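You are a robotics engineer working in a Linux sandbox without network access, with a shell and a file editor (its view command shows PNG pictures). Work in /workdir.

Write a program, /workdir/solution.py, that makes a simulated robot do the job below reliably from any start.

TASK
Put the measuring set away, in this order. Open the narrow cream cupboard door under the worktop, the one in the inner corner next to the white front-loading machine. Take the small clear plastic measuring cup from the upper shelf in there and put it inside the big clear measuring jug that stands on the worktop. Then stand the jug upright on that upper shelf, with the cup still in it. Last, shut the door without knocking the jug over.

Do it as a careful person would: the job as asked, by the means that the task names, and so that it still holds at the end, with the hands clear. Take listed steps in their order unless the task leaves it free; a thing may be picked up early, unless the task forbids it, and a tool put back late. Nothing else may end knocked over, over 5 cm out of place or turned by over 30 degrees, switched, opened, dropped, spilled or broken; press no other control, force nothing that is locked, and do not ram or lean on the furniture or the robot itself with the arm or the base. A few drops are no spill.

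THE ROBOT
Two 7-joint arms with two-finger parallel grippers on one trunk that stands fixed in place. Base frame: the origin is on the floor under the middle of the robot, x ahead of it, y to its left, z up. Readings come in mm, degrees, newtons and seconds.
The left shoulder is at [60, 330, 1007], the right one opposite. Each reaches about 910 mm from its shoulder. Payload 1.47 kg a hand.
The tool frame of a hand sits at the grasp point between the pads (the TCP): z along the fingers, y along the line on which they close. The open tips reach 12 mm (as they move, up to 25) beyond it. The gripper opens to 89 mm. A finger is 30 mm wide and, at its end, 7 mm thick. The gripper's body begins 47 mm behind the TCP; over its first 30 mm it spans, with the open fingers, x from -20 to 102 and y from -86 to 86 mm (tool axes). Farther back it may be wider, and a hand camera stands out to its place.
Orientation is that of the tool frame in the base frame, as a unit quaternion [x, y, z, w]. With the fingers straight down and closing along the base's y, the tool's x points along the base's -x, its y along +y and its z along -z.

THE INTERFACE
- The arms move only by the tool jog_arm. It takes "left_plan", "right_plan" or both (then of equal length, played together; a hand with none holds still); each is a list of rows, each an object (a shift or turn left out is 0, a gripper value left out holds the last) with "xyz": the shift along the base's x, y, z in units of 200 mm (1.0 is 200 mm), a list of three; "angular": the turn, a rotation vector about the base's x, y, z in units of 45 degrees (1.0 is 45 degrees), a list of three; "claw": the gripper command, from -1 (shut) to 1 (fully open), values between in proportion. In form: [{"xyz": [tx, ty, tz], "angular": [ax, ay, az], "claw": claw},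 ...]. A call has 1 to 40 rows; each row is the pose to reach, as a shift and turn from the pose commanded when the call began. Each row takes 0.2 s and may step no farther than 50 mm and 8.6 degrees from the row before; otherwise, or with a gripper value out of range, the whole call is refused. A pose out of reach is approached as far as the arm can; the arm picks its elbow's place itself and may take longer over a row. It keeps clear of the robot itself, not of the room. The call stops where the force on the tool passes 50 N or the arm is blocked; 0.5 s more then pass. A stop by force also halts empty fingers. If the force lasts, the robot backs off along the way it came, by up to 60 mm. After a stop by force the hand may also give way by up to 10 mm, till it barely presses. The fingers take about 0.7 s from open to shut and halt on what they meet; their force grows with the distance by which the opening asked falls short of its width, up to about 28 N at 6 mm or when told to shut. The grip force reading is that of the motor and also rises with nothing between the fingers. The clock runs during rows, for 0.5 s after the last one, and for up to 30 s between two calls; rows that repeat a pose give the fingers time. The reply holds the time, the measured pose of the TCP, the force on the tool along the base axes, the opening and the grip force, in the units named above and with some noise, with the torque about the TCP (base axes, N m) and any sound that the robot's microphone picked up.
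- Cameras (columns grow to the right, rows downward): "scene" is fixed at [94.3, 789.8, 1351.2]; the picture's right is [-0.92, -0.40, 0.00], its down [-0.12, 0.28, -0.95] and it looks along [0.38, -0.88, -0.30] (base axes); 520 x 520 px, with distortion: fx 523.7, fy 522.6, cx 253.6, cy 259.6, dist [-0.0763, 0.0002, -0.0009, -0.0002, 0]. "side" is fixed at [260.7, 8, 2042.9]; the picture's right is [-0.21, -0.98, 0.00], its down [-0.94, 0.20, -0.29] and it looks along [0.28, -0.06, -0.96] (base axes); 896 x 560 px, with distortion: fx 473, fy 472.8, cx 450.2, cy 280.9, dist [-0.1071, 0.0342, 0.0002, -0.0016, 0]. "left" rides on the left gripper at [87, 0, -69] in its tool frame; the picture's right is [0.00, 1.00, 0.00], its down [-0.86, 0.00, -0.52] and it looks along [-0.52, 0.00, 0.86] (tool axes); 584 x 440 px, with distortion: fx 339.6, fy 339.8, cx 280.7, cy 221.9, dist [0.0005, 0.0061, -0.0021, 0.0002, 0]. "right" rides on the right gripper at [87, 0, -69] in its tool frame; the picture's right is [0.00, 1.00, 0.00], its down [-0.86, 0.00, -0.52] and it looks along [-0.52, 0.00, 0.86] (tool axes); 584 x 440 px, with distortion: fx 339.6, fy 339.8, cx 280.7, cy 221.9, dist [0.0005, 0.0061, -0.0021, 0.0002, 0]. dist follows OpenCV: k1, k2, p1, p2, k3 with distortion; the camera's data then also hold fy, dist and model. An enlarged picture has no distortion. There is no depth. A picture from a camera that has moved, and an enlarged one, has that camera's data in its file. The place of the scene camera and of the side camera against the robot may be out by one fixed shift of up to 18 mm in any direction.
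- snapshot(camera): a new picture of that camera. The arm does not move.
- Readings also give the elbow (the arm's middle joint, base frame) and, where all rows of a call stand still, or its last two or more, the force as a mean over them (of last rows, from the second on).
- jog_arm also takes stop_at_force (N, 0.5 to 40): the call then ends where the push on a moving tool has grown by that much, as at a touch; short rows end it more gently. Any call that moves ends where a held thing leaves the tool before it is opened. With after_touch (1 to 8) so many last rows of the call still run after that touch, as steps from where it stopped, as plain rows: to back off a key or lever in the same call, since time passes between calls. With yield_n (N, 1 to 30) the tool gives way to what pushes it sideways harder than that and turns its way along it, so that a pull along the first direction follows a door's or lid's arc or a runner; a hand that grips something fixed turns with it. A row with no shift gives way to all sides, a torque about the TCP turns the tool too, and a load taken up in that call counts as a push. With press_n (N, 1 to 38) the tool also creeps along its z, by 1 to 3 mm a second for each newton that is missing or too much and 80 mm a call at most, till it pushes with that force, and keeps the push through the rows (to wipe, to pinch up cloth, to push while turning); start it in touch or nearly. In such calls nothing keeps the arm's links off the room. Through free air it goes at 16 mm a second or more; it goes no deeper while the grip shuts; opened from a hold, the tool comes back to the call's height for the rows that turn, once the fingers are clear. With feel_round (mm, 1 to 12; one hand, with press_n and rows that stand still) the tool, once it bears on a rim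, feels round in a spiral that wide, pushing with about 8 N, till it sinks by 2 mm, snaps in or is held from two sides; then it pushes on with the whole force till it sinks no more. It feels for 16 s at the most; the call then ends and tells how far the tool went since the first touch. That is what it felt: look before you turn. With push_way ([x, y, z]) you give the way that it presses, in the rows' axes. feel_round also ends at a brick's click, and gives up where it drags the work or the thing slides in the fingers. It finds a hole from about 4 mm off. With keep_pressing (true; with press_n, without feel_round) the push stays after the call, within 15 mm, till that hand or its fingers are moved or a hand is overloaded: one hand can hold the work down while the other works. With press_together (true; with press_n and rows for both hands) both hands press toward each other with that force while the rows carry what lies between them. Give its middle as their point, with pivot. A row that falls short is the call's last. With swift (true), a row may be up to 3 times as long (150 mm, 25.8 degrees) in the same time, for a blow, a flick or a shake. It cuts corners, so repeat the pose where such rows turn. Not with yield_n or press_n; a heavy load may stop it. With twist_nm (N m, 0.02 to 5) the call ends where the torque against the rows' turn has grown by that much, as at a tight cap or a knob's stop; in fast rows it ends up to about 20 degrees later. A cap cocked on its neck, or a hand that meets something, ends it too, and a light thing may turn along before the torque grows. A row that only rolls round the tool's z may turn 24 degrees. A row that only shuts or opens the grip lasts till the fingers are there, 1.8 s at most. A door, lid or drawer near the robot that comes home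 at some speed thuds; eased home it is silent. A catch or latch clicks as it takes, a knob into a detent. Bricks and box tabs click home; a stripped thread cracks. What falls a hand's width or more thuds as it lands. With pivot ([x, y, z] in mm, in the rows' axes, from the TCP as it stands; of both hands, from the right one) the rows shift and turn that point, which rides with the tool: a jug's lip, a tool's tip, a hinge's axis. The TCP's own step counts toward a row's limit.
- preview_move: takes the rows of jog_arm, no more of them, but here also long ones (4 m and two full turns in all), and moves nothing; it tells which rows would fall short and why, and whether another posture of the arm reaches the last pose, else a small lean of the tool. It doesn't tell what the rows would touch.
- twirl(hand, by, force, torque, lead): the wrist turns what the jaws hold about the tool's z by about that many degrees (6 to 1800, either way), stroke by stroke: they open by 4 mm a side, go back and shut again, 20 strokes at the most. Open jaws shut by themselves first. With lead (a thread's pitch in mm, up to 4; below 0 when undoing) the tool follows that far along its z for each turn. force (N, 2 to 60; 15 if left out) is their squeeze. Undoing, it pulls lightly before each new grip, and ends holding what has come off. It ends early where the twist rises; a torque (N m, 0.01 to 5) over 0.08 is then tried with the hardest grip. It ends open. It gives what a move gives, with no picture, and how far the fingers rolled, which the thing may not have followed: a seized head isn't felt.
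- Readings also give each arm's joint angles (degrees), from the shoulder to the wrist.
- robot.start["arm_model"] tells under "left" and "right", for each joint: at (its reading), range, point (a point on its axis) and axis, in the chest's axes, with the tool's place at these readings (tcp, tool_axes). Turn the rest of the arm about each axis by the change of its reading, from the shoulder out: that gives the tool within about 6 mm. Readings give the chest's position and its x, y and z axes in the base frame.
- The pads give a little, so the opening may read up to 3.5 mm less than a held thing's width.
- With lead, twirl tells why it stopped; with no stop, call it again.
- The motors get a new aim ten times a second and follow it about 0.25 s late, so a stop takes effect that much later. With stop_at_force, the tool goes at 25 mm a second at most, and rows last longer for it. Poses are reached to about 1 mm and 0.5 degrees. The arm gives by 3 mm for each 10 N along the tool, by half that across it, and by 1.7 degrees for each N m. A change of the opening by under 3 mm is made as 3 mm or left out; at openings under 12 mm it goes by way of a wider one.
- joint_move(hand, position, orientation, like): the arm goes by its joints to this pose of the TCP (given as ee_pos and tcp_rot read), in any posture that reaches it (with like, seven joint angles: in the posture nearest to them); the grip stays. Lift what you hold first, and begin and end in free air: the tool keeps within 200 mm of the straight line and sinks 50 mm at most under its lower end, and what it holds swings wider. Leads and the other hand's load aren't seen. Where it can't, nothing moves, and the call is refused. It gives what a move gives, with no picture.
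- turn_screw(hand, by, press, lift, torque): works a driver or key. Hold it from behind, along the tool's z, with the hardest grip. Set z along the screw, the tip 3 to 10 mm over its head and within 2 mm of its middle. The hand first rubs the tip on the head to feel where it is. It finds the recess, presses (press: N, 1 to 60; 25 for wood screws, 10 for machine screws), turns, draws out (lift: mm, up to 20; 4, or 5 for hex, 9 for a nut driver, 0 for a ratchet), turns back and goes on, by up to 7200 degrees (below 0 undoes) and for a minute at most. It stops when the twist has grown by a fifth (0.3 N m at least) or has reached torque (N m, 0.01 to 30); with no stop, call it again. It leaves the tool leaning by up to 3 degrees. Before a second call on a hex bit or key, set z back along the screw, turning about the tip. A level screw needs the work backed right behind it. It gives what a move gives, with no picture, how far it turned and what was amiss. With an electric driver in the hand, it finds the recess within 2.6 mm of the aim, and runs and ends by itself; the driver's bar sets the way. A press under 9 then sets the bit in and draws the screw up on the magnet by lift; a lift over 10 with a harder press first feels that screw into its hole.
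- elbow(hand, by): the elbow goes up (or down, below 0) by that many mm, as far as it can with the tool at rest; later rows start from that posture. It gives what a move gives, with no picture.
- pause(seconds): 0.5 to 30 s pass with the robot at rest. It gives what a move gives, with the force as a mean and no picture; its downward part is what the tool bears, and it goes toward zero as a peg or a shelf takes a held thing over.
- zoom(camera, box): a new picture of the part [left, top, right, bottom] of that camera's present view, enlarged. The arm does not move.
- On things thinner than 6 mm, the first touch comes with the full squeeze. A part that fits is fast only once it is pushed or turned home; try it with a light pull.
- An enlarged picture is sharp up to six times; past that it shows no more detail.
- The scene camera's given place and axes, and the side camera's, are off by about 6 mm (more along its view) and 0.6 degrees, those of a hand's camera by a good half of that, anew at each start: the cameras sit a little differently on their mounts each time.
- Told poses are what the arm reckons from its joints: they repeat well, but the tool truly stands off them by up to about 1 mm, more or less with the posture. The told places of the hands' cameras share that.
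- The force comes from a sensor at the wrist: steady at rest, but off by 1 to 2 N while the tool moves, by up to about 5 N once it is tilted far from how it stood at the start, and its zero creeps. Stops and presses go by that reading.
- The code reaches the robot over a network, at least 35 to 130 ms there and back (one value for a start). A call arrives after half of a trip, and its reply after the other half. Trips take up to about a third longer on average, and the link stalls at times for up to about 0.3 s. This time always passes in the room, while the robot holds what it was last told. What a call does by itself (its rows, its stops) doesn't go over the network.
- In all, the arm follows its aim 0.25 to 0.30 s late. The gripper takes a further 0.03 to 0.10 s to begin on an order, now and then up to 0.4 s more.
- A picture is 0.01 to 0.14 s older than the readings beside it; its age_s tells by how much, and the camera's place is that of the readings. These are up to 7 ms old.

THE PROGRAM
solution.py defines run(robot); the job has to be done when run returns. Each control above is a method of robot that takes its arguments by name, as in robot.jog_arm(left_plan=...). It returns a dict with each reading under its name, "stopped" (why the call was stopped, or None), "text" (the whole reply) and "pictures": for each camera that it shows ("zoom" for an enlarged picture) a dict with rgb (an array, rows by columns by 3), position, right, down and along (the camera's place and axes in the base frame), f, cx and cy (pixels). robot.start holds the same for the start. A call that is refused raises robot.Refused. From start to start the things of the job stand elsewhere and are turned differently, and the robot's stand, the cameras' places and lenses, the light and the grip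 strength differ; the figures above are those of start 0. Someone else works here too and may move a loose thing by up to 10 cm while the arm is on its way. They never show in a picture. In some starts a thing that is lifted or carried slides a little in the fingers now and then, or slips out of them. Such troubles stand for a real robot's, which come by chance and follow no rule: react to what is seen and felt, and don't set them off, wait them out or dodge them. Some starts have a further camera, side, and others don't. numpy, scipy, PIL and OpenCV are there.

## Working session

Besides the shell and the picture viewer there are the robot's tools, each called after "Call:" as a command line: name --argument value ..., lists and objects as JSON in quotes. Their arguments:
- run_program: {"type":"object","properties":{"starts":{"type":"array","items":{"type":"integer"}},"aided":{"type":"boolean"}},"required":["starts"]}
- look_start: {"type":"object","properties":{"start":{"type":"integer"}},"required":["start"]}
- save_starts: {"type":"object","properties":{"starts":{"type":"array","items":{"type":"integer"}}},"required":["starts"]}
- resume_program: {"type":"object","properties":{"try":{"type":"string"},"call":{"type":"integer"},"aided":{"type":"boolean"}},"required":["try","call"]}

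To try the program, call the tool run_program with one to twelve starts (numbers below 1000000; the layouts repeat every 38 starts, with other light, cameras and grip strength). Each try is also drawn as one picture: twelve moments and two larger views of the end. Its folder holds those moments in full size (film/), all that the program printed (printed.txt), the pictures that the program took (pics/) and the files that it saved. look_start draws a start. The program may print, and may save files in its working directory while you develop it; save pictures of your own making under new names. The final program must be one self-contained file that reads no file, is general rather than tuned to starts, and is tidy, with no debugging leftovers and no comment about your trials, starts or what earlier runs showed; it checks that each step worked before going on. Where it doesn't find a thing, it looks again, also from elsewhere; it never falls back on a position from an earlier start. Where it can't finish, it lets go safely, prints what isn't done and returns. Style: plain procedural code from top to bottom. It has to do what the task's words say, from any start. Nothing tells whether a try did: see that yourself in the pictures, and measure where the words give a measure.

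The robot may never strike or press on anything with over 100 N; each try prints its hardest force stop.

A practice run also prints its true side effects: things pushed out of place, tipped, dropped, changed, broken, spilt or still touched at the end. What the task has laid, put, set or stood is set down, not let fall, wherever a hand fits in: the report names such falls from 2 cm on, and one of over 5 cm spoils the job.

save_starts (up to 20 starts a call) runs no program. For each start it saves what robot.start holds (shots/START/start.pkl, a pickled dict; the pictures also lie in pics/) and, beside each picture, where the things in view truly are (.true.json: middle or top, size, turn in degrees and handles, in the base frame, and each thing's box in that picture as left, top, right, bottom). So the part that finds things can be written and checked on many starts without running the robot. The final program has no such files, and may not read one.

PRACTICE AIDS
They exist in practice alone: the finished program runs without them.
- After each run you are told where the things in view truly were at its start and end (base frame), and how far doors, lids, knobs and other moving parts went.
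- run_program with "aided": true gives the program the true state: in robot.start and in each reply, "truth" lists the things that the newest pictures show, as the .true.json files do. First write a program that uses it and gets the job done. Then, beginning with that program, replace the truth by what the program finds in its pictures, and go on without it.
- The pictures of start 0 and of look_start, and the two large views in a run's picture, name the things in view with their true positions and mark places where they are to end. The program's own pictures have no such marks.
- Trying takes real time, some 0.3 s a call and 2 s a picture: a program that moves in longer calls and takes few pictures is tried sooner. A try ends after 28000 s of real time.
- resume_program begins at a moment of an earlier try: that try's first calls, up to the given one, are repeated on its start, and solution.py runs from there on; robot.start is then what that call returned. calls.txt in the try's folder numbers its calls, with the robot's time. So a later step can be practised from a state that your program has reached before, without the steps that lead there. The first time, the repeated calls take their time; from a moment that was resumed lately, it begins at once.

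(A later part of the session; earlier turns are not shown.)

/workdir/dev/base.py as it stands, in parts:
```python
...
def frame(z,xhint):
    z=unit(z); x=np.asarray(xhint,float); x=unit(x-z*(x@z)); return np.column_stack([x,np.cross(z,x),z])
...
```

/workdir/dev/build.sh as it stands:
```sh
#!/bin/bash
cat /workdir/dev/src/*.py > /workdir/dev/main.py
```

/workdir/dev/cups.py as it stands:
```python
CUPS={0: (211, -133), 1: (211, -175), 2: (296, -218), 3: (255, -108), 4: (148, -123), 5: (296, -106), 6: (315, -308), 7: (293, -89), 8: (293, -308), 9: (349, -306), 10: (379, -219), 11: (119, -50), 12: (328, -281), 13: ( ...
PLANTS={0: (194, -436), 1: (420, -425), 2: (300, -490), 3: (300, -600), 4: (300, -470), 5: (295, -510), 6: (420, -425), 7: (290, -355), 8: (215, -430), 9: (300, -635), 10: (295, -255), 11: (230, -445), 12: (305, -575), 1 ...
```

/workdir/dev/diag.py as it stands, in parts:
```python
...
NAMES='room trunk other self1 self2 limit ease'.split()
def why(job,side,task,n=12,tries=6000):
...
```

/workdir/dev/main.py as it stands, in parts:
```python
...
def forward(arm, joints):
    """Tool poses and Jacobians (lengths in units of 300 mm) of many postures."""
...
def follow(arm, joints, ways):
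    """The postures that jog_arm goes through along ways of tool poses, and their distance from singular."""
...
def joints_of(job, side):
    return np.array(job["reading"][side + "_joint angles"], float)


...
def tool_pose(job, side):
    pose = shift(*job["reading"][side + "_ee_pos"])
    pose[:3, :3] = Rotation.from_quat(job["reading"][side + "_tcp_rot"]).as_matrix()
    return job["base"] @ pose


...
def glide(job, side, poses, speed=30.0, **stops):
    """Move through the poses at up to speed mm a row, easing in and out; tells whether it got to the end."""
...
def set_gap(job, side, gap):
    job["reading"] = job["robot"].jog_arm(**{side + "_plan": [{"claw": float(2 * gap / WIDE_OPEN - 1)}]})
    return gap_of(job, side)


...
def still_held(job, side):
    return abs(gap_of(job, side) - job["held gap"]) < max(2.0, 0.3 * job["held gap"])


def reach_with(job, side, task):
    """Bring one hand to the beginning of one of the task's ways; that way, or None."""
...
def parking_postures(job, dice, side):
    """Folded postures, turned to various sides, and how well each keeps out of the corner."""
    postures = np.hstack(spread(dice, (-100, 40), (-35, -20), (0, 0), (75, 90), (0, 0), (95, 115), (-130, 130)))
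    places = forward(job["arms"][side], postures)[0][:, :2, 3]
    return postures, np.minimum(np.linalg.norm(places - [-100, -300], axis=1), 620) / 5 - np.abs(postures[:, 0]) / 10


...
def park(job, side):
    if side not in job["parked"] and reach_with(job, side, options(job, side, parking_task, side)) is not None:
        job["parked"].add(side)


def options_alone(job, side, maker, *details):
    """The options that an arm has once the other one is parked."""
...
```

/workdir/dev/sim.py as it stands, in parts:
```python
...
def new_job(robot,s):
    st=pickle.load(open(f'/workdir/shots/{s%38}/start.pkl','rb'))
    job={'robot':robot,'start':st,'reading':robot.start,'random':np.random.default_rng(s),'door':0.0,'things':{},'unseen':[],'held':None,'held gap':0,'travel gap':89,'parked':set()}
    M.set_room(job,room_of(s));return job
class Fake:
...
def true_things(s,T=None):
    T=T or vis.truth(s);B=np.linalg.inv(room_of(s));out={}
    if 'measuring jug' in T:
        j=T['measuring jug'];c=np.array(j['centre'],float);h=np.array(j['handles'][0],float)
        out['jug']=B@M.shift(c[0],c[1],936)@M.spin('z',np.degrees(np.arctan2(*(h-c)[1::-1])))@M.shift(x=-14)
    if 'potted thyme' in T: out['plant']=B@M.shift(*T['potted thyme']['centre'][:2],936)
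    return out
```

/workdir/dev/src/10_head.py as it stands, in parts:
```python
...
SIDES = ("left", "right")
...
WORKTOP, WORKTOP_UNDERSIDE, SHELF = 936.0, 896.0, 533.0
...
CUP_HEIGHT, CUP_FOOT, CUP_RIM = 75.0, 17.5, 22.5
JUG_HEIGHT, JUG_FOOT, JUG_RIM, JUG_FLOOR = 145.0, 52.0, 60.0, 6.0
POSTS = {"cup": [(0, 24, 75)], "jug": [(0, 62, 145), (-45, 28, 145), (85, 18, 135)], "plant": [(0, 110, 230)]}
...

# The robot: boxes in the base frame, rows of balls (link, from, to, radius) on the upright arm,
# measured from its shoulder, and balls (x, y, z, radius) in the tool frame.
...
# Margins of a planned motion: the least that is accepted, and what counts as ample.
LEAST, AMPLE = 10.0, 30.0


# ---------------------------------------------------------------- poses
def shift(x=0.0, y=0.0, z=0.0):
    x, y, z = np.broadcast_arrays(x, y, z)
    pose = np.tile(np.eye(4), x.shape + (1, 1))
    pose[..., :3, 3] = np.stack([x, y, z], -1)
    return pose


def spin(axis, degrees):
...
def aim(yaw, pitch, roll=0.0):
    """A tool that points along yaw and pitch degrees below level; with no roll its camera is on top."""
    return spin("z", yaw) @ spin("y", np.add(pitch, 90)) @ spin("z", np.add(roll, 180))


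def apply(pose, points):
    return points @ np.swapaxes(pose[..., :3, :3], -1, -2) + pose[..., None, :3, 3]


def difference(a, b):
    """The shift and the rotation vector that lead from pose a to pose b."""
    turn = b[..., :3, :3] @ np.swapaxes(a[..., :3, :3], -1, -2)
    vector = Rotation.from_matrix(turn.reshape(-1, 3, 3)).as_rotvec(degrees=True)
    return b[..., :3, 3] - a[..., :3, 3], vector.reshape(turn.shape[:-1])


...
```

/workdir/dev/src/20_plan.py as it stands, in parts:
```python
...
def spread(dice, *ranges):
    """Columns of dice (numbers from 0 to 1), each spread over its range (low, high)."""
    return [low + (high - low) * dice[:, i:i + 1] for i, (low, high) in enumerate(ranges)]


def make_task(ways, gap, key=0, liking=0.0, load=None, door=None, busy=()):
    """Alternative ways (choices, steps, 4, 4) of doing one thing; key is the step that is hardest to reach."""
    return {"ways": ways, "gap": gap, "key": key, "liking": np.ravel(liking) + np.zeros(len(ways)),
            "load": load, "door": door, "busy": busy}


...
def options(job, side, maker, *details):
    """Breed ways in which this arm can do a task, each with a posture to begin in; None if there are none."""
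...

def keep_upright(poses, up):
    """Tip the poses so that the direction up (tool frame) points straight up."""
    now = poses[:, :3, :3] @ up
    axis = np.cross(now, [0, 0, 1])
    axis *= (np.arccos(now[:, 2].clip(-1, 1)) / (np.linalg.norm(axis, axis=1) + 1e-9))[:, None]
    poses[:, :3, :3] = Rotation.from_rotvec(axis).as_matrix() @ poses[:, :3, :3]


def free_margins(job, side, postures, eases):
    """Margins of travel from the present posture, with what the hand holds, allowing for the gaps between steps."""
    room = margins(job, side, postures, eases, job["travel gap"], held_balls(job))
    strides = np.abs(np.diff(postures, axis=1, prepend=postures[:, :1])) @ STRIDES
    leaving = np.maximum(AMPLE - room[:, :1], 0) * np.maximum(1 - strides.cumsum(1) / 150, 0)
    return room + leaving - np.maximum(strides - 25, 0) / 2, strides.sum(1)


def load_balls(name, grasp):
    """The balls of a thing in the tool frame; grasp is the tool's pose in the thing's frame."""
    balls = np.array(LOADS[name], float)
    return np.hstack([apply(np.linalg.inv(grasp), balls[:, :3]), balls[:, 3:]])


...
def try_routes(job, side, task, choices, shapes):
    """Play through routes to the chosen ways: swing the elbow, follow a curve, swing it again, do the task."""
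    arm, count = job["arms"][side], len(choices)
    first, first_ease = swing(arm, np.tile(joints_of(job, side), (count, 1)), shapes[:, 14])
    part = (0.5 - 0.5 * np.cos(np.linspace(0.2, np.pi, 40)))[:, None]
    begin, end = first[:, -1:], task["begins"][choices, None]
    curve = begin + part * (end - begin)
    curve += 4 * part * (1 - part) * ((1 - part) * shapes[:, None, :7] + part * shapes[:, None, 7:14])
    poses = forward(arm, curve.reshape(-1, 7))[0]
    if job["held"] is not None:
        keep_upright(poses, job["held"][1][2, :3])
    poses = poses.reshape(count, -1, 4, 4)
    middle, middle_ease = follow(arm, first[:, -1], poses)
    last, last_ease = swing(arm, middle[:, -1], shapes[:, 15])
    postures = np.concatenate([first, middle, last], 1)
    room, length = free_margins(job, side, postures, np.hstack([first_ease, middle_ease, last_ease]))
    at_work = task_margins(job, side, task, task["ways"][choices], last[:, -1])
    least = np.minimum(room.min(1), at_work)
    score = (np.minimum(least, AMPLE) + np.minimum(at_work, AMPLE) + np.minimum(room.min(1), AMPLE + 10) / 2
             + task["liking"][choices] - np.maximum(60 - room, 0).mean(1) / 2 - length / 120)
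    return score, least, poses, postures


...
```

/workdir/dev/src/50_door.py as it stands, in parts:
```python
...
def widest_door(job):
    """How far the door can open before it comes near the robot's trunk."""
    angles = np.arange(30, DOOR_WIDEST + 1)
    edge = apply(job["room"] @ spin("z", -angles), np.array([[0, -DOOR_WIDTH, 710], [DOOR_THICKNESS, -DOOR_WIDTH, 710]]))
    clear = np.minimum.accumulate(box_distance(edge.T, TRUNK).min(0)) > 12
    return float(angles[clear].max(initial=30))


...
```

```bash
cd /workdir/dev; cat > src/60_ways.py <<'E'
# ---------------------------------------------------------------- ways of handling the cup and the jug

def rim_grasp(around, heading, pitch):
    """The tool in the jug's frame, pinching the wall so many degrees from the handle; heading is 90 or -90."""
    sine, cosine = np.sin(np.radians(pitch)), np.cos(np.radians(pitch))
    depth = np.minimum(47 * sine - 20 * cosine - 5, 14)
    return (spin("z", around) @ shift(JUG_RIM - 3 - 3 * cosine, 0, JUG_HEIGHT - depth) @ spin("y", JUG_TAPER)
            @ aim(heading, pitch))


def from_above(poses, height):
    return shift(z=np.linspace(height, 0, 4)) @ poses


def from_outside(dice, ways):
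    """The ways, each led up to from the mouth of the cupboard."""
    aside, rise, turn = spread(dice[:, -3:], (-0.8, 0.8), (0, 0.5), (-35, 35))
    part = np.linspace(1, 0, LEAD_IN, endpoint=False)
    x, y, z = ways[:, :1, :3, 3].transpose(2, 0, 1)
    out = part * np.maximum(x + 20, 10)
    lead = shift(x - out, y + aside * out, z + rise * out) @ spin("z", turn * out / 250) @ shift(-x, -y, -z) @ ways[:, :1]
    return np.concatenate([lead, ways], 1)


def jug_task(job, dice, grasps, liking):
    """Come down on the jug's rim in one of the grasps."""
    chosen = (dice[:, 0] * 0.9999 * len(grasps)).astype(int)
    ways = from_above(job["things"]["jug"] @ grasps[chosen, None], 80)
    return make_task(ways, JUG_GAP, 3, liking[chosen], busy=("jug",))


def cup_side_task(job, dice, cup):
    """Reach into the cupboard and put the fingers round the cup."""
    yaw, pitch, slope = spread(dice, (-35, 50), (12, 50), (5, 45))
    grips = shift(*cup[:3, 3]) @ shift(z=54) @ aim(yaw, pitch) @ shift(z=-3)
    back = np.linspace(85, 0, 4)
    ways = aim(yaw, slope) @ shift(z=-back) @ np.linalg.inv(aim(yaw, slope)) @ grips
    return make_task(from_outside(dice, ways), CUP_GAP, LEAD_IN + 3, busy=("cup",))


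def cup_top_task(job, dice):
    """Come down on the cup and take its top with the finger tips."""
    yaw, = spread(dice, (-200, 200))
    ways = from_above(job["things"]["cup"] @ shift(z=CUP_HEIGHT + 7) @ aim(yaw, 90), 70)
    return make_task(ways, CUP_GAP, 3, busy=("cup",))


def into_jug_task(job, dice):
    """Lower the fingers into the jug, best spread along its spout."""
    yaw, = spread(dice, (-200, 200))
    ways = from_above(job["things"]["jug"] @ shift(z=JUG_HEIGHT - 35) @ aim(yaw, 90), 160)
    return make_task(ways, 54, 3, -12 * np.abs(np.cos(np.radians(yaw))), busy=("jug",))


def hook_task(job, dice, grasp, goal):
    """Dip the handle of the held jug into the cup, draw the cup to the goal and lift the handle out."""
    yaw, last_yaw = spread(dice, (-45, 55), (-30, 55))
    cup = job["things"]["cup"][:3, 3]
    part = np.concatenate([np.zeros(3), np.linspace(0, 1, 8), np.ones(2)])
    short = np.array([55] + [4] * 12)
    lift = np.array([66, 64, 40] + [10] * 8 + [40, 75])
    jugs = (shift(*(cup + part[:, None] * (goal - cup)).T) @ spin("z", yaw + part * (last_yaw - yaw))
            @ shift(-HANDLE[-1, 0] - short, 0, lift))
    return make_task(from_outside(dice, jugs @ grasp), 10, LEAD_IN + 3, -np.abs(last_yaw - yaw) / 10,
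                     load_balls("jug", grasp, 15), busy=("cup", "jug"))


def shelf_task(job, dice, grasp):
    """Carry the held jug into the cupboard and lower it on the shelf."""
    x, y, yaw = spread(dice, (128, 240), (-260, -110), (-35, 55))
    jugs = shift(x, y, SHELF) @ spin("z", yaw - heading_of(grasp[:, 2]))
    return make_task(from_outside(dice, from_above(jugs @ grasp, 50)), JUG_GAP, LEAD_IN + 3,
                     np.minimum(x, 190) / 4 - np.abs(y + 185) / 10, load_balls("jug", grasp, 15), busy=("jug", "cup"))


def worktop_task(job, dice):
    """Lower the held thing on the worktop, handy for the working arm; a jug with its handle turned away."""
    name, grasp = job["held"]
    x, y, yaw = spread(dice, (75, 260), (-720, 60), (-200, 200))
    away = np.hstack([x, y]) - job["arms"][job["worker"]]["points"][0, :2]
    liking = -np.abs(np.linalg.norm(away, axis=1) - 520) / 5 - np.abs(x[:, 0] - 130) / 10
    if name == "jug":
        liking += 25 * np.cos(np.radians(yaw[:, 0] - heading_of(away.T)))
    for other, pose in job["things"].items():
        liking -= np.maximum(POSTS[other][0][1] + 150 - np.linalg.norm(np.hstack([x, y]) - pose[:2, 3], axis=1), 0) / 2
    ways = from_above(shift(x, y, WORKTOP) @ spin("z", yaw) @ grasp, 75)
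    return make_task(ways, CUP_GAP, 3, liking, load_balls(name, grasp, 15), busy=(name,))


E
cat > src/70_steps.py <<'E'
# ---------------------------------------------------------------- handling

def pick(job, side, name, task):
    """Grip a thing and lift it; tells whether it is in the hand."""
    way = reach_with(job, side, task)
    if way is None or not glide(job, side, way[:-3]):
        return False
    planned = job["things"][name]
    seen = look_again(job, side, name)
    if not seen or np.linalg.norm(difference(planned, job["things"][name])[0]) > 15:
        glide(job, side, way[-4::-1])
        return False
    grasp = np.linalg.inv(planned) @ way[-1]
    last = job["things"][name] @ np.linalg.inv(planned) @ way[-4:]
    if glide(job, side, last[:2]) and glide(job, side, last[2:], stop_at_force=6):
        job["held gap"] = set_gap(job, side, 0)
        if HELD_GAPS[name][0] < job["held gap"] < HELD_GAPS[name][1]:
            job["held"] = name, grasp
            del job["things"][name]
            glide(job, side, shift(z=12) @ last[::-1], 12)
            return still_held(job, side) and glide(job, side, way[-4::-1], 20) and still_held(job, side)
    set_gap(job, side, task["gap"])
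    glide(job, side, way[-4::-1])
    return False


def put(job, side, task):
    """Set the held thing down and draw the hand back; tells whether that was done."""
    way = reach_with(job, side, task)
    if way is None or not glide(job, side, way[:-1], 20) or not still_held(job, side):
        return False
    glide(job, side, shift(z=-6) @ way[-1], 2, stop_at_force=3)
    name, grasp = job["held"]
    job["things"][name], job["held"] = way[-1] @ np.linalg.inv(grasp), None
    set_gap(job, side, min(task["gap"], job["held gap"] + 30))
    glide(job, side, way[-2::-1], 20)
    return True


def restage_jug(job):
    """Move the jug to where the working arm can do more with it."""
    around, heading, pitch = (part.ravel() for part in np.meshgrid(
        np.r_[-110:-49:10, 50:111:10], (-90, 90), np.arange(30, 91, 10), indexing="ij"))
    for side in sorted(SIDES, key=lambda s: s != job["worker"]):
        task = options_alone(job, side, jug_task, rim_grasp(around, heading, pitch), pitch / 3)
        if task:
            park(job, SIDES[side == "left"])
            return pick(job, side, "jug", task) and put(job, side, options(job, side, worktop_task))
    return False


def merit_of(task):
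    return (2 * np.minimum(task["room"], AMPLE) + task["liking"]).max() if task else -1e3


def choose_worker(job):
    """The arm that reaches the shelf best does the handling; note where it best takes a cup."""
    spots = [(side, shift(x, y, SHELF)) for side in SIDES for x in (105, 150) for y in (-230, -170)]
    merits = [merit_of(options_alone(job, side, cup_side_task, spot)) + spot[0, 3] / 10 for side, spot in spots]
    job["worker"], job["handy spot"] = spots[np.argmax(merits)]


def draw_cup_near(job):
    """Hook the cup with the jug's handle, draw it to where the fingers get round it, and put the jug back."""
    side, goal = job["worker"], job["handy spot"][:3, 3]
    for pitch in (36, 30, 25):
        grasps = rim_grasp(np.array([-95, 95]), np.array([90, -90]), pitch)
        merits = np.array([merit_of(options_alone(job, side, hook_task, grasp, goal)) for grasp in grasps])
        print("hook", pitch, merits)
        if merits.max() > 3 * LEAST:
            break
    if merits.max() < 0:
        return False
    task = options_alone(job, side, jug_task, grasps[merits > 0], merits[merits > 0])
    if not task:
        return restage_jug(job)
    park(job, SIDES[side == "left"])
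    if not pick(job, side, "jug", task):
        return False
    way = reach_with(job, side, options(job, side, hook_task, job["held"][1], goal))
    if way is not None and glide(job, side, way[:LEAD_IN + 1], 20):
        look_again(job, side, "cup")
        glide(job, side, way[LEAD_IN + 1], 10)
        look_again(job, side, "cup")
        glide(job, side, way[LEAD_IN + 2:LEAD_IN + 4], stop_at_force=3)
        glide(job, side, way[LEAD_IN + 4:-2], 8)
        glide(job, side, way[-2:], 8)
        job["things"]["cup"] = shift(*goal)
        look_again(job, side, "cup")
    return put(job, side, options(job, side, worktop_task))


def fetch_cup(job):
    """Take the cup from the shelf and stand it on the worktop."""
    side = job["worker"]
    for _ in range(5):
        task = options_alone(job, side, cup_side_task, job["things"]["cup"])
        print("direct", merit_of(task))
        if not task:
            draw_cup_near(job)
            continue
        park(job, SIDES[side == "left"])
        if pick(job, side, "cup", task) and put(job, side, options(job, side, worktop_task)):
            return True
    return False


def nest_cup(job):
    """Take the cup by its top and lower it into the jug."""
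    side = job["worker"]
    for _ in range(4):
        if not options(job, side, into_jug_task):
            restage_jug(job)
        elif pick(job, side, "cup", options(job, side, cup_top_task)):
            if put(job, side, options(job, side, into_jug_task)):
                del job["things"]["cup"]
                return True
    return False


def shelve_jug(job):
    """Stand the jug on the upper shelf."""
    side = job["worker"]
    for _ in range(4):
        around, heading, pitch = (part.ravel() for part in np.meshgrid(
            np.r_[-105:-49:5, 50:106:5], (-90, 90), (32, 42), indexing="ij"))
        merits = np.zeros(len(around))
        for kind in set(zip(heading, pitch)):
            task = options(job, side, shelf_task, rim_grasp(-kind[0], *kind))
            merits[(heading == kind[0]) & (pitch == kind[1])] = merit_of(task) + kind[1] / 2
        print("shelf", np.unique(merits))
        good = merits > 0
        task = good.any() and options(job, side, jug_task, rim_grasp(around, heading, pitch)[good], merits[good])
        if not task:
            restage_jug(job)
        elif pick(job, side, "jug", task) and put(job, side, options(job, side, shelf_task, job["held"][1])):
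            return True
    return False


E
python3 - <<'E'
s=open('src/10_head.py').read()
a=s.index('JUG_HEIGHT, JUG_FOOT');b=s.index('# The robot: boxes')
s=s[:a]+'''JUG_HEIGHT, JUG_FOOT, JUG_RIM, JUG_FLOOR, JUG_TAPER = 145.0, 48.5, 60.0, 6.0, 4.5
HANDLE = np.array([[59, 131], [80, 131], [91, 125], [96, 111], [93, 24]], float)      # its middle line (x, z)
POSTS = {"cup": [(0, 24, 75)], "jug": [(0, 62, 145), (-45, 28, 145), (85, 18, 135)], "plant": [(0, 110, 230)]}
LOADS = {"cup": [(0, 0, 14, 23), (0, 0, 40, 22), (0, 0, 64, 25)],
         "jug": [(0, 0, 28, 57), (0, 0, 80, 56), (0, 0, 132, 61), (-50, 0, 135, 24), (86, 0, 120, 18), (93, 0, 34, 12)]}
CUP_GAP, JUG_GAP = 66.0, 40.0
HELD_GAPS = {"cup": (30, 50), "jug": (0.8, 16)}

'''+s[b:]
s=s.replace('LEAST, AMPLE = 10.0, 30.0\n','LEAST, AMPLE = 10.0, 30.0\nLEAD_IN = 7     # steps of a way that lead from the cupboard\'s mouth to the work inside\n')
s=s.replace('def apply(pose','''def heading_of(direction):
    return np.degrees(np.arctan2(direction[1], direction[0]))


def apply(pose''')
open('src/10_head.py','w').write(s)
s=open('src/20_plan.py').read()
s=s.replace('''def load_balls(name, grasp):
    """The balls of a thing in the tool frame; grasp is the tool's pose in the thing's frame."""
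    balls = np.array(LOADS[name], float)
''','''def load_balls(name, grasp, lowest=-1e3):
    """The balls of a thing, from a lowest level up, in the tool frame; grasp is the tool in the thing's frame."""
    balls = np.array(LOADS[name], float)
    balls[:, 2] = np.maximum(balls[:, 2], balls[:, 3] + lowest)
''')
open('src/20_plan.py','w').write(s)
E
./build.sh
cat > t6.py <<'E'
from sim import *
from cups import *
import sys,io,contextlib
np.set_printoptions(precision=0,suppress=True,linewidth=200)
pr=M.plan_route
def plan(job,side,task):
    t=time.time();r=pr(job,side,task);print('r',side[0],r and round(r['least']));return r
M.plan_route=plan
M.look_again=lambda job,side,name:True
pk=M.pick
def pick(job,side,name,task):
    job['robot'].width={'cup':42,'jug':8}[name];print('PICK',name);return pk(job,side,name,task)
M.pick=pick
for s in [int(a) for a in sys.argv[1:]]:
    rb=Fake(s);rb.r['text']='';job=new_job(rb,s);job['things']={**true_things(s),'plant':M.shift(*PLANTS[s],936),'cup':M.shift(*CUPS[s],533)};t=time.time()
    job['door']=M.widest_door(job);o=io.StringIO()
    with contextlib.redirect_stdout(o):
        try: M.choose_worker(job);ok=M.fetch_cup(job) and M.nest_cup(job) and M.shelve_jug(job)
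        except KeyError as e: ok=repr(e)
    print(s,ok,job['worker'],job['handy spot'][:2,3],rb.r['clock'],round(time.time()-t),o.getvalue().replace('\n','|').replace('r r ','').replace('PICK ','')[:330],flush=True)
E
export OMP_NUM_THREADS=1; (timeout 550 python3 t6.py 0 5 6 11 13 15 > /tmp/a 2>&1 & timeout 550 python3 t6.py 10 12 26 30 32 36 > /tmp/b 2>&1; wait); cat /tmp/a /tmp/b
```

```text
0 False right [ 150. -230.] 161.6 15 direct 60.0|r l 60|cup|36|18|jug|36|30|jug|45|30|jug|43|30|jug|45|30|
5 False right [ 150. -230.] 0.0 23 direct -1000.0|hook 36 [-1000. -1000.]|hook 30 [-1000. -1000.]|hook 25 [-1000. -1000.]|direct -1000.0|hook 36 [-1000. -1000.]|hook 30 [-1000. -1000.]|hook 25 [-1000. -1000.]|direct -1000.0|hook 36 [-1000. -1000.]|hook 30 [-1000. -1000.]|hook 25 [-1000. -1000.]|direct -1000.0|hook 36 [-1000. -1000.]|hook 30 [-1000. -1000.]|hook 2
6 False right [ 150. -230.] 0.0 21 direct -1000.0|hook 36 [-1000. -1000.]|hook 30 [-1000. -1000.]|hook 25 [-1000. -1000.]|direct -1000.0|hook 36 [-1000. -1000.]|hook 30 [-1000. -1000.]|hook 25 [-1000. -1000.]|direct -1000.0|hook 36 [-1000. -1000.]|hook 30 [-1000. -1000.]|hook 25 [-1000. -1000.]|direct -1000.0|hook 36 [-1000. -1000.]|hook 30 [-1000. -1000.]|hook 2
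11 False right [ 150. -230.] 0.0 27 direct -1000.0|hook 36 [-1000. -1000.]|hook 30 [-1000. -1000.]|hook 25 [-1000. -1000.]|direct -1000.0|hook 36 [-1000. -1000.]|hook 30 [-1000. -1000.]|hook 25 [-1000. -1000.]|direct -1000.0|hook 36 [-1000. -1000.]|hook 30 [-1000. -1000.]|hook 25 [-1000. -1000.]|direct -1000.0|hook 36 [-1000. -1000.]|hook 30 [-1000. -1000.]|hook 2
13 False left [ 150. -230.] 0.0 22 direct -1000.0|hook 36 [-1000. -1000.]|hook 30 [-1000. -1000.]|hook 25 [-1000. -1000.]|direct -1000.0|hook 36 [-1000. -1000.]|hook 30 [-1000. -1000.]|hook 25 [-1000. -1000.]|direct -1000.0|hook 36 [-1000. -1000.]|hook 30 [-1000. -1000.]|hook 25 [-1000. -1000.]|direct -1000.0|hook 36 [-1000. -1000.]|hook 30 [-1000. -1000.]|hook 2
15 False right [ 150. -230.] 0.0 25 direct -1000.0|hook 36 [-1000. -1000.]|hook 30 [-1000. -1000.]|hook 25 [-1000. -1000.]|direct -1000.0|hook 36 [-1000. -1000.]|hook 30 [-1000. -1000.]|hook 25 [-1000. -1000.]|direct -1000.0|hook 36 [-1000. -1000.]|hook 30 [-1000. -1000.]|hook 25 [-1000. -1000.]|direct -1000.0|hook 36 [-1000. -1000.]|hook 30 [-1000. -1000.]|hook 2
10 False right [ 150. -230.] 0.0 18 direct -1000.0|hook 36 [-1000. -1000.]|hook 30 [-1000. -1000.]|hook 25 [-1000. -1000.]|direct -1000.0|hook 36 [-1000. -1000.]|hook 30 [-1000. -1000.]|hook 25 [-1000. -1000.]|direct -1000.0|hook 36 [-1000. -1000.]|hook 30 [-1000. -1000.]|hook 25 [-1000. -1000.]|direct -1000.0|hook 36 [-1000. -1000.]|hook 30 [-1000. -1000.]|hook 2
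12 False right [ 150. -230.] 0.0 19 direct -1000.0|hook 36 [-1000. -1000.]|hook 30 [-1000. -1000.]|hook 25 [-1000. -1000.]|direct -1000.0|hook 36 [-1000. -1000.]|hook 30 [-1000. -1000.]|hook 25 [-1000. -1000.]|direct -1000.0|hook 36 [-1000. -1000.]|hook 30 [-1000. -1000.]|hook 25 [-1000. -1000.]|direct -1000.0|hook 36 [-1000. -1000.]|hook 30 [-1000. -1000.]|hook 2
26 KeyError('cup') left [ 150. -230.] 30.8 10 direct 60.0|59|cup|r l 29|r l None|
30 False right [ 150. -230.] 159.4 12 direct 42.23661495912007|r l 64|cup|18|30|jug|46|30|jug|42|30|jug|42|30|jug|43|30|
32 False right [ 150. -230.] 0.0 24 direct -1000.0|hook 36 [-1000. -1000.]|hook 30 [-1000. -1000.]|hook 25 [-1000. -1000.]|direct -1000.0|hook 36 [-1000. -1000.]|hook 30 [-1000. -1000.]|hook 25 [-1000. -1000.]|direct -1000.0|hook 36 [-1000. -1000.]|hook 30 [-1000. -1000.]|hook 25 [-1000. -1000.]|direct -1000.0|hook 36 [-1000. -1000.]|hook 30 [-1000. -1000.]|hook 2
36 False right [ 150. -230.] 0.0 22 direct -1000.0|hook 36 [-1000. -1000.]|hook 30 [-1000. -1000.]|hook 25 [-1000. -1000.]|direct -1000.0|hook 36 [-1000. -1000.]|hook 30 [-1000. -1000.]|hook 25 [-1000. -1000.]|direct -1000.0|hook 36 [-1000. -1000.]|hook 30 [-1000. -1000.]|hook 25 [-1000. -1000.]|direct -1000.0|hook 36 [-1000. -1000.]|hook 30 [-1000. -1000.]|hook 2
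```

```bash
cd /workdir/dev; python3 - <<'E'
s=open('diag.py').read()
s=s[:s.index('def why')]+'''def why(job,side,maker,*details,n=4):
    L=M.LEAST;M.LEAST=-500
    task=M.options_alone(job,side,maker,*details);M.LEAST=L
    if not task: print('none');return
    other=M.SIDES[side=='left'];P,l=M.parking_postures(job,job['random'].random((200,7)),other)
    job={**job,'reading':{**job['reading'],other+'_joint angles':P[np.argmax(l)]}}
    o=np.argsort(-task['room'])[:n]
    post,e=M.follow(job['arms'][side],task['begins'][o],task['ways'][o])
    p,room=M.parts(job,side,post,e,task['gap'],task['load'],task['door'],task['busy'])
    for i,k in enumerate(o):
        X=task['ways'][k,task['key']]
        print(side,round(task['room'][k]),' '.join(f'{NAMES[j]}={p[j,i].min():.0f}@{p[j,i].argmin()}' for j in range(7)),'ball',room[i].min(0).argmin(),'p',np.round(X[:3,3]).tolist(),'z',np.round(X[:3,2],2).tolist(),np.round(post[i,task['key']]).astype(int).tolist())
from cups import *
def full_job(s):
    rb=Fake(s);rb.r['text']='';job=new_job(rb,s);job['things']={**true_things(s),'plant':M.shift(*PLANTS[s],936),'cup':M.shift(*CUPS[s],533)};job['door']=M.widest_door(job);return job
'''
open('diag.py','w').write(s)
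E
OMP_NUM_THREADS=1 python3 - <<'E'
from diag import *
for s in (5,36):
  job=full_job(s)
  for g in M.rim_grasp(np.array([-95,95]),np.array([90,-90]),30): why(job,'right',M.hook_task,g,np.array([150,-230,533]),n=2)
E
```

```text
right -26 room=-26@19 trunk=20@0 other=204@0 self1=189@0 self2=168@19 limit=35@13 ease=69@10 ball 44 p [200.0, -170.0, 687.0] z [0.87, 0.05, -0.5] [-114, -99, 114, 87, 35, 16, 77]
right -26 room=-26@19 trunk=28@0 other=199@0 self1=212@0 self2=163@19 limit=6@12 ease=65@10 ball 44 p [197.0, -164.0, 687.0] z [0.87, -0.0, -0.5] [-112, -110, 103, 81, 53, 29, 71]
right -26 room=-26@19 trunk=52@0 other=209@0 self1=229@19 self2=148@17 limit=37@10 ease=43@14 ball 44 p [183.0, -86.0, 687.0] z [0.81, 0.3, -0.5] [60, 102, -66, 75, 44, 7, 49]
right -26 room=-26@19 trunk=54@0 other=199@0 self1=231@19 self2=142@17 limit=17@10 ease=23@15 ball 44 p [185.0, -76.0, 687.0] z [0.84, 0.23, -0.5] [59, 108, -77, 67, 50, 20, 55]
right -26 room=-26@19 trunk=135@0 other=239@0 self1=258@0 self2=169@19 limit=85@10 ease=55@17 ball 44 p [121.0, -158.0, 687.0] z [0.86, 0.14, -0.5] [-125, -84, 127, 78, -26, 17, 116]
right -26 room=-26@19 trunk=176@0 other=265@0 self1=321@0 self2=168@19 limit=88@10 ease=55@17 ball 44 p [113.0, -146.0, 687.0] z [0.87, 0.03, -0.5] [-130, -83, 135, 67, -29, 32, 117]
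right -26 room=-26@19 trunk=96@11 other=235@0 self1=285@19 self2=148@17 limit=11@10 ease=19@16 ball 44 p [96.0, -64.0, 687.0] z [0.81, 0.3, -0.5] [54, 110, -83, 52, 47, 25, 60]
right -26 room=-26@19 trunk=127@10 other=266@2 self1=283@19 self2=153@17 limit=39@10 ease=41@14 ball 44 p [95.0, -83.0, 687.0] z [0.75, 0.43, -0.5] [58, 101, -64, 68, 43, 3, 44]
```

```bash
cd /workdir/dev; python3 - <<'E'
s=open('src/60_ways.py').read()
a=s.index('def into_jug_task');b=s.index('def shelf_task')
s=s[:a]+'''def into_jug_task(job, dice):
    """Lower the fingers into the jug, best spread along its spout; on the way down the hand may lean."""
    yaw, toward, lean = spread(dice, (-200, 200), (-200, 200), (0, 25))
    leaning = spin("z", toward) @ spin("y", lean * [1, 0.7, 0.3, 0]) @ spin("z", -toward)
    ways = job["things"]["jug"] @ shift(z=JUG_HEIGHT + np.array([115, 65, 15, -35])) @ leaning @ aim(yaw, 90)
    return make_task(ways, 54, 3, -12 * np.abs(np.cos(np.radians(yaw))) - lean / 4, busy=("jug",))


def hook_task(job, dice, grasp, goal):
    """Dip the handle of the held jug into the cup, draw the cup to the goal and lift the handle out."""
    yaw, last_yaw, tilt, last_tilt = spread(dice, (-45, 55), (-30, 55), (5, 22), (5, 22))
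    cup = job["things"]["cup"][:3, 3]
    part = np.concatenate([np.zeros(3), np.linspace(0, 1, 8), np.ones(3)])
    short = np.array([55, 3, 5, 7] + [14] * 7 + [0] * 3)
    height = np.array([88, 88, 58] + [30] * 9 + [60, 90])
    tilts = (tilt + part * (last_tilt - tilt)) * (height - 30) / 60
    jugs = (shift(*(cup + part[:, None] * (goal - cup)).T) @ spin("z", yaw + part * (last_yaw - yaw))
            @ shift(-short, 0, height) @ spin("y", -tilts) @ shift(-HANDLE[-1, 0], 0, -HANDLE[-1, 1]))
    return make_task(from_outside(dice, jugs @ grasp), 10, LEAD_IN + 3, -(np.abs(last_yaw - yaw) + tilt + last_tilt) / 10,
                     load_balls("jug", grasp, 15), busy=("cup", "jug"))


'''+s[b:]
open('src/60_ways.py','w').write(s)
s=open('src/20_plan.py').read()
a=s.index('def keep_upright');b=s.index('def free_margins')
s=s[:a]+'''def keep_upright(ways, up, part):
    """Tip the poses so that the direction up (tool frame) goes evenly from its first lean to its last."""
    now = ways[..., :3, :3] @ up
    wanted = now[:, :1] + part * (now[:, -1:] - now[:, :1])
    axis = np.cross(now, wanted)
    sine = np.linalg.norm(axis, axis=-1, keepdims=True) + 1e-9
    tips = Rotation.from_rotvec((axis / sine * np.arctan2(sine, (now * wanted).sum(-1, keepdims=True))).reshape(-1, 3))
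    ways[..., :3, :3] = tips.as_matrix().reshape(*ways.shape[:2], 3, 3) @ ways[..., :3, :3]


'''+s[b:]
s=s.replace('''    poses = forward(arm, curve.reshape(-1, 7))[0]
    if job["held"] is not None:
        keep_upright(poses, job["held"][1][2, :3])
    poses = poses.reshape(count, -1, 4, 4)
''','''    poses = forward(arm, curve.reshape(-1, 7))[0].reshape(count, -1, 4, 4)
    if job["held"] is not None:
        keep_upright(poses, job["held"][1][2, :3], part)
''')
open('src/20_plan.py','w').write(s)
s=open('src/70_steps.py').read()
s=s.replace('way[LEAD_IN + 4:-2], 8)','way[LEAD_IN + 4:-3], 8)\n        look_again(job, side, "cup")').replace('way[-2:], 8)','way[-3:], 8)')
open('src/70_steps.py','w').write(s)
E
./build.sh
export OMP_NUM_THREADS=1; (timeout 550 python3 t6.py 0 5 6 11 13 15 > /tmp/a 2>&1 & timeout 550 python3 t6.py 10 12 26 30 32 36 > /tmp/b 2>&1; wait); cat /tmp/a /tmp/b
```

```text
0 KeyError('jug') right [ 150. -230.] 133.3 21 direct 60.0|r l 60|cup|36|17|jug|36|30|cup|58|30|shelf [-979.   75.   78.]|jug|55|None|shelf [-979.   76.   78.]|
5 False right [ 150. -230.] 134.1 49 direct -1000.0|hook 36 [27. 34.]|r l 59|jug|17|None|30|direct -1000.0|hook 36 [26. 35.]|jug|46|None|30|direct -1000.0|hook 36 [26. 33.]|jug|46|None|30|direct -1000.0|hook 36 [27. 35.]|jug|41|None|30|direct -1000.0|hook 36 [22. 36.]|jug|34|None|30|
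6 False right [ 150. -230.] 146.5 58 direct -1000.0|hook 36 [-1000. -1000.]|hook 30 [-1000. -1000.]|hook 25 [   26. -1000.]|r l 61|jug|42|30|direct -1000.0|hook 36 [-1000. -1000.]|hook 30 [   24. -1000.]|hook 25 [   20. -1000.]|jug|60|30|direct -1000.0|hook 36 [-1000. -1000.]|hook 30 [   23. -1000.]|hook 25 [-1000. -1000.]|direct -1000.0|hook 36 [-1000. -1000.]|hoo
11 KeyError('jug') right [ 150. -230.] 160.5 26 direct -1000.0|hook 36 [55. 56.]|r l 65|jug|31|27|30|direct 60.0|cup|32|30|cup|52|24|shelf [-979.   77.   79.]|jug|45|None|shelf [-979.   76.   76.]|
13 False left [ 150. -230.] 137.6 53 direct -1000.0|hook 36 [38. 41.]|61|jug|r l 51|r l None|r l 30|direct -1000.0|hook 36 [35. 41.]|jug|r l 46|r l None|r l 29|direct -1000.0|hook 36 [36. 42.]|jug|r l 29|r l None|r l 30|direct -1000.0|hook 36 [34. 41.]|jug|r l 46|r l None|r l 30|direct -1000.0|hook 36 [37. 40.]|jug|r l 46|r l None|r l 30|
15 KeyError('jug') right [ 150. -230.] 120.0 25 direct -1000.0|hook 36 [51. 17.]|r l 63|jug|38|30|direct -1000.0|hook 36 [45. 19.]|jug|48|10|None|direct 60.0|cup|27|26|
10 False right [ 150. -230.] 134.7 54 direct -1000.0|hook 36 [-1000. -1000.]|hook 30 [-1000.    40.]|r l 64|jug|43|30|direct -1000.0|hook 36 [-1000. -1000.]|hook 30 [-1000.    35.]|jug|52|None|30|direct -1000.0|hook 36 [-1000. -1000.]|hook 30 [-1000.    41.]|jug|52|None|30|direct -1000.0|hook 36 [-1000. -1000.]|hook 30 [-1000.    26.]|hook 25 [   32. -1000.]|jug|49|
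12 False right [ 150. -230.] 0.0 30 direct -1000.0|hook 36 [-1000. -1000.]|hook 30 [-1000. -1000.]|hook 25 [-1000. -1000.]|direct -1000.0|hook 36 [-1000. -1000.]|hook 30 [-1000. -1000.]|hook 25 [-1000. -1000.]|direct -1000.0|hook 36 [-1000. -1000.]|hook 30 [-1000. -1000.]|hook 25 [-1000. -1000.]|direct -1000.0|hook 36 [-1000. -1000.]|hook 30 [-1000. -1000.]|hook 2
26 KeyError('jug') left [ 150. -230.] 123.9 24 direct 60.0|59|cup|r l 29|r l 16|jug|r l 42|r l 30|cup|r l 56|r l 27|shelf [-979.   75.   79.]|jug|r l 47|r l None|shelf [-979.   77.   78.]|
30 False right [ 150. -230.] 154.0 11 direct 42.23661495912007|r l 64|cup|18|30|jug|46|30|jug|42|30|jug|43|30|jug|43|30|
32 KeyError('jug') right [ 150. -230.] 162.4 63 direct -1000.0|hook 36 [-1000. -1000.]|hook 30 [   25. -1000.]|hook 25 [   25. -1000.]|r l 63|jug|45|30|direct -1000.0|hook 36 [-1000. -1000.]|hook 30 [   24. -1000.]|hook 25 [   32. -1000.]|jug|45|None|30|direct -1000.0|hook 36 [-1000. -1000.]|hook 30 [   29. -1000.]|hook 25 [   32. -1000.]|jug|57|None|30|direct -1000.0|hook 36
36 False right [ 150. -230.] 138.7 47 direct -1000.0|hook 36 [56. 57.]|r l 62|jug|42|30|direct -1000.0|hook 36 [56. 58.]|jug|51|None|30|direct -1000.0|hook 36 [57. 57.]|jug|43|None|30|direct -1000.0|hook 36 [54. 58.]|jug|39|None|30|direct -1000.0|hook 36 [56. 58.]|jug|34|None|30|
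```

```bash
cd /workdir/dev; cat > t7.py <<'E'
"""collect failing route problems"""
from diag import *
import sys,io,contextlib,copy
pr=M.plan_route
class Done(Exception):pass
def plan(job,side,task):
    r=pr(job,side,task)
    if r is None or r['least']<12:
        pickle.dump(({k:v for k,v in job.items() if k not in('robot','start')},side,task),open(f'/tmp/prob{s}.pkl','wb'));raise Done
    return r
M.plan_route=plan
M.look_again=lambda job,side,name:True
pk=M.pick
def pick(job,side,name,task):
    job['robot'].width={'cup':42,'jug':8}[name];return pk(job,side,name,task)
M.pick=pick
for s in [int(a) for a in sys.argv[1:]]:
    job=full_job(s)
    try:
        with contextlib.redirect_stdout(io.StringIO()): M.choose_worker(job);ok=M.fetch_cup(job) and M.nest_cup(job) and M.shelve_jug(job)
    except Done:
        j,side,task=pickle.load(open(f'/tmp/prob{s}.pkl','rb'));q=M.joints_of(j,side);far=np.abs(task['begins']-q)@M.STRIDES
        print(s,np.round(M.tool_pose(j,side)[:3,3]),np.round(q),len(far),round(task['room'].max()))
        for i in np.argsort(far)[[0,len(far)//4]]: print('    ',np.round(task['ways'][i,0,:3,3]),np.round(task['begins'][i]),round(task['room'][i]))
E
export OMP_NUM_THREADS=1; (timeout 550 python3 t7.py 0 5 11 13 15 > /tmp/a 2>&1 & timeout 550 python3 t7.py 10 26 32 36 > /tmp/b 2>&1; wait); cat /tmp/a /tmp/b
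```

```text
0 [  53. -153. 1158.] [ 41.   1. -16. 107. -59.  36.  70.] 117 11
     [ -20. -130.  726.] [ 96.  89. -62. 108.  44.  10.  54.] 10
     [ -20. -235.  725.] [111. 102. -70. 116.  56.  39.  63.] 11
5 [ 204. -149. 1155.] [ 23.  40. -54.  61.  85.  85. -89.] 315 19
     [-20. -94. 741.] [ 90.  90. -56. 102.  68. -10.  22.] 12
     [ -20. -143.  723.] [ 91.  83. -52. 116.  45. -16.  43.] 12
11 [  80. -751. 1166.] [-109.   71.  112.   61.  -10.  140.  -89.] 63 11
     [ -20. -136.  726.] [-98. -73. 130. 124.  29. -22.  49.] 10
     [ -20. -173.  726.] [ 16.  59.  22. 120.  46. -69. -23.] 11
13 [  97. -213. 1155.] [-38.  20.  31.  81.  44.  67. -78.] 673 22
     [ -20. -170.  729.] [-28.  68.  31. 133.   8. -84. -23.] 11
     [ -20. -194.  727.] [  5.  61.   9. 131.  29. -79.   4.] 16
15 [ 222. -767. 1155.] [-15. -45. -34. 144. -38.  24.  22.] 359 30
     [ -20. -324.  730.] [-81. -72. 121. 118.   7.  48. 119.] 14
     [ -20. -315.  735.] [-74. -94. 109. 113.  36.  60.  98.] 14
10 [ 223. -483. 1160.] [ 38. -27. -33. 127. -78.  59.  83.] 108 23
     [ -20. -135.  734.] [ 97. 100. -63.  94. 146.  -6. -47.] 10
     [ -20. -100.  727.] [ 91. 100. -65.  85. 156.  -7. -60.] 16
26 [  43.   26. 1158.] [-37.   5.  37.  97. -61.  87. 107.] 142 11
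     [ -20. -159.  726.] [-10.  58.  20. 148.  30. -88.   2.] 10
     [ -20. -205.  725.] [ 29.  53.   6. 136.  71. -66.  13.] 11
32 [ 142. -353. 1164.] [ 52. -38. -53. 139. -29.   4.   2.] 33 15
     [ -20. -272.  765.] [101.  92. -68. 101.  13.  65. 112.] 12
     [ -20. -316.  727.] [ -76. -100.  116.  102.   12.   67.  119.] 12
36 [ 165. -665. 1155.] [  5. -34. -18. 134. -64.  56.  73.] 803 40
     [ -20. -188.  728.] [ 12.  61.  19. 115.  19. -58. -26.] 11
     [ -20. -158.  739.] [ 84.  87. -56. 105.  49. -10.  37.] 25
```

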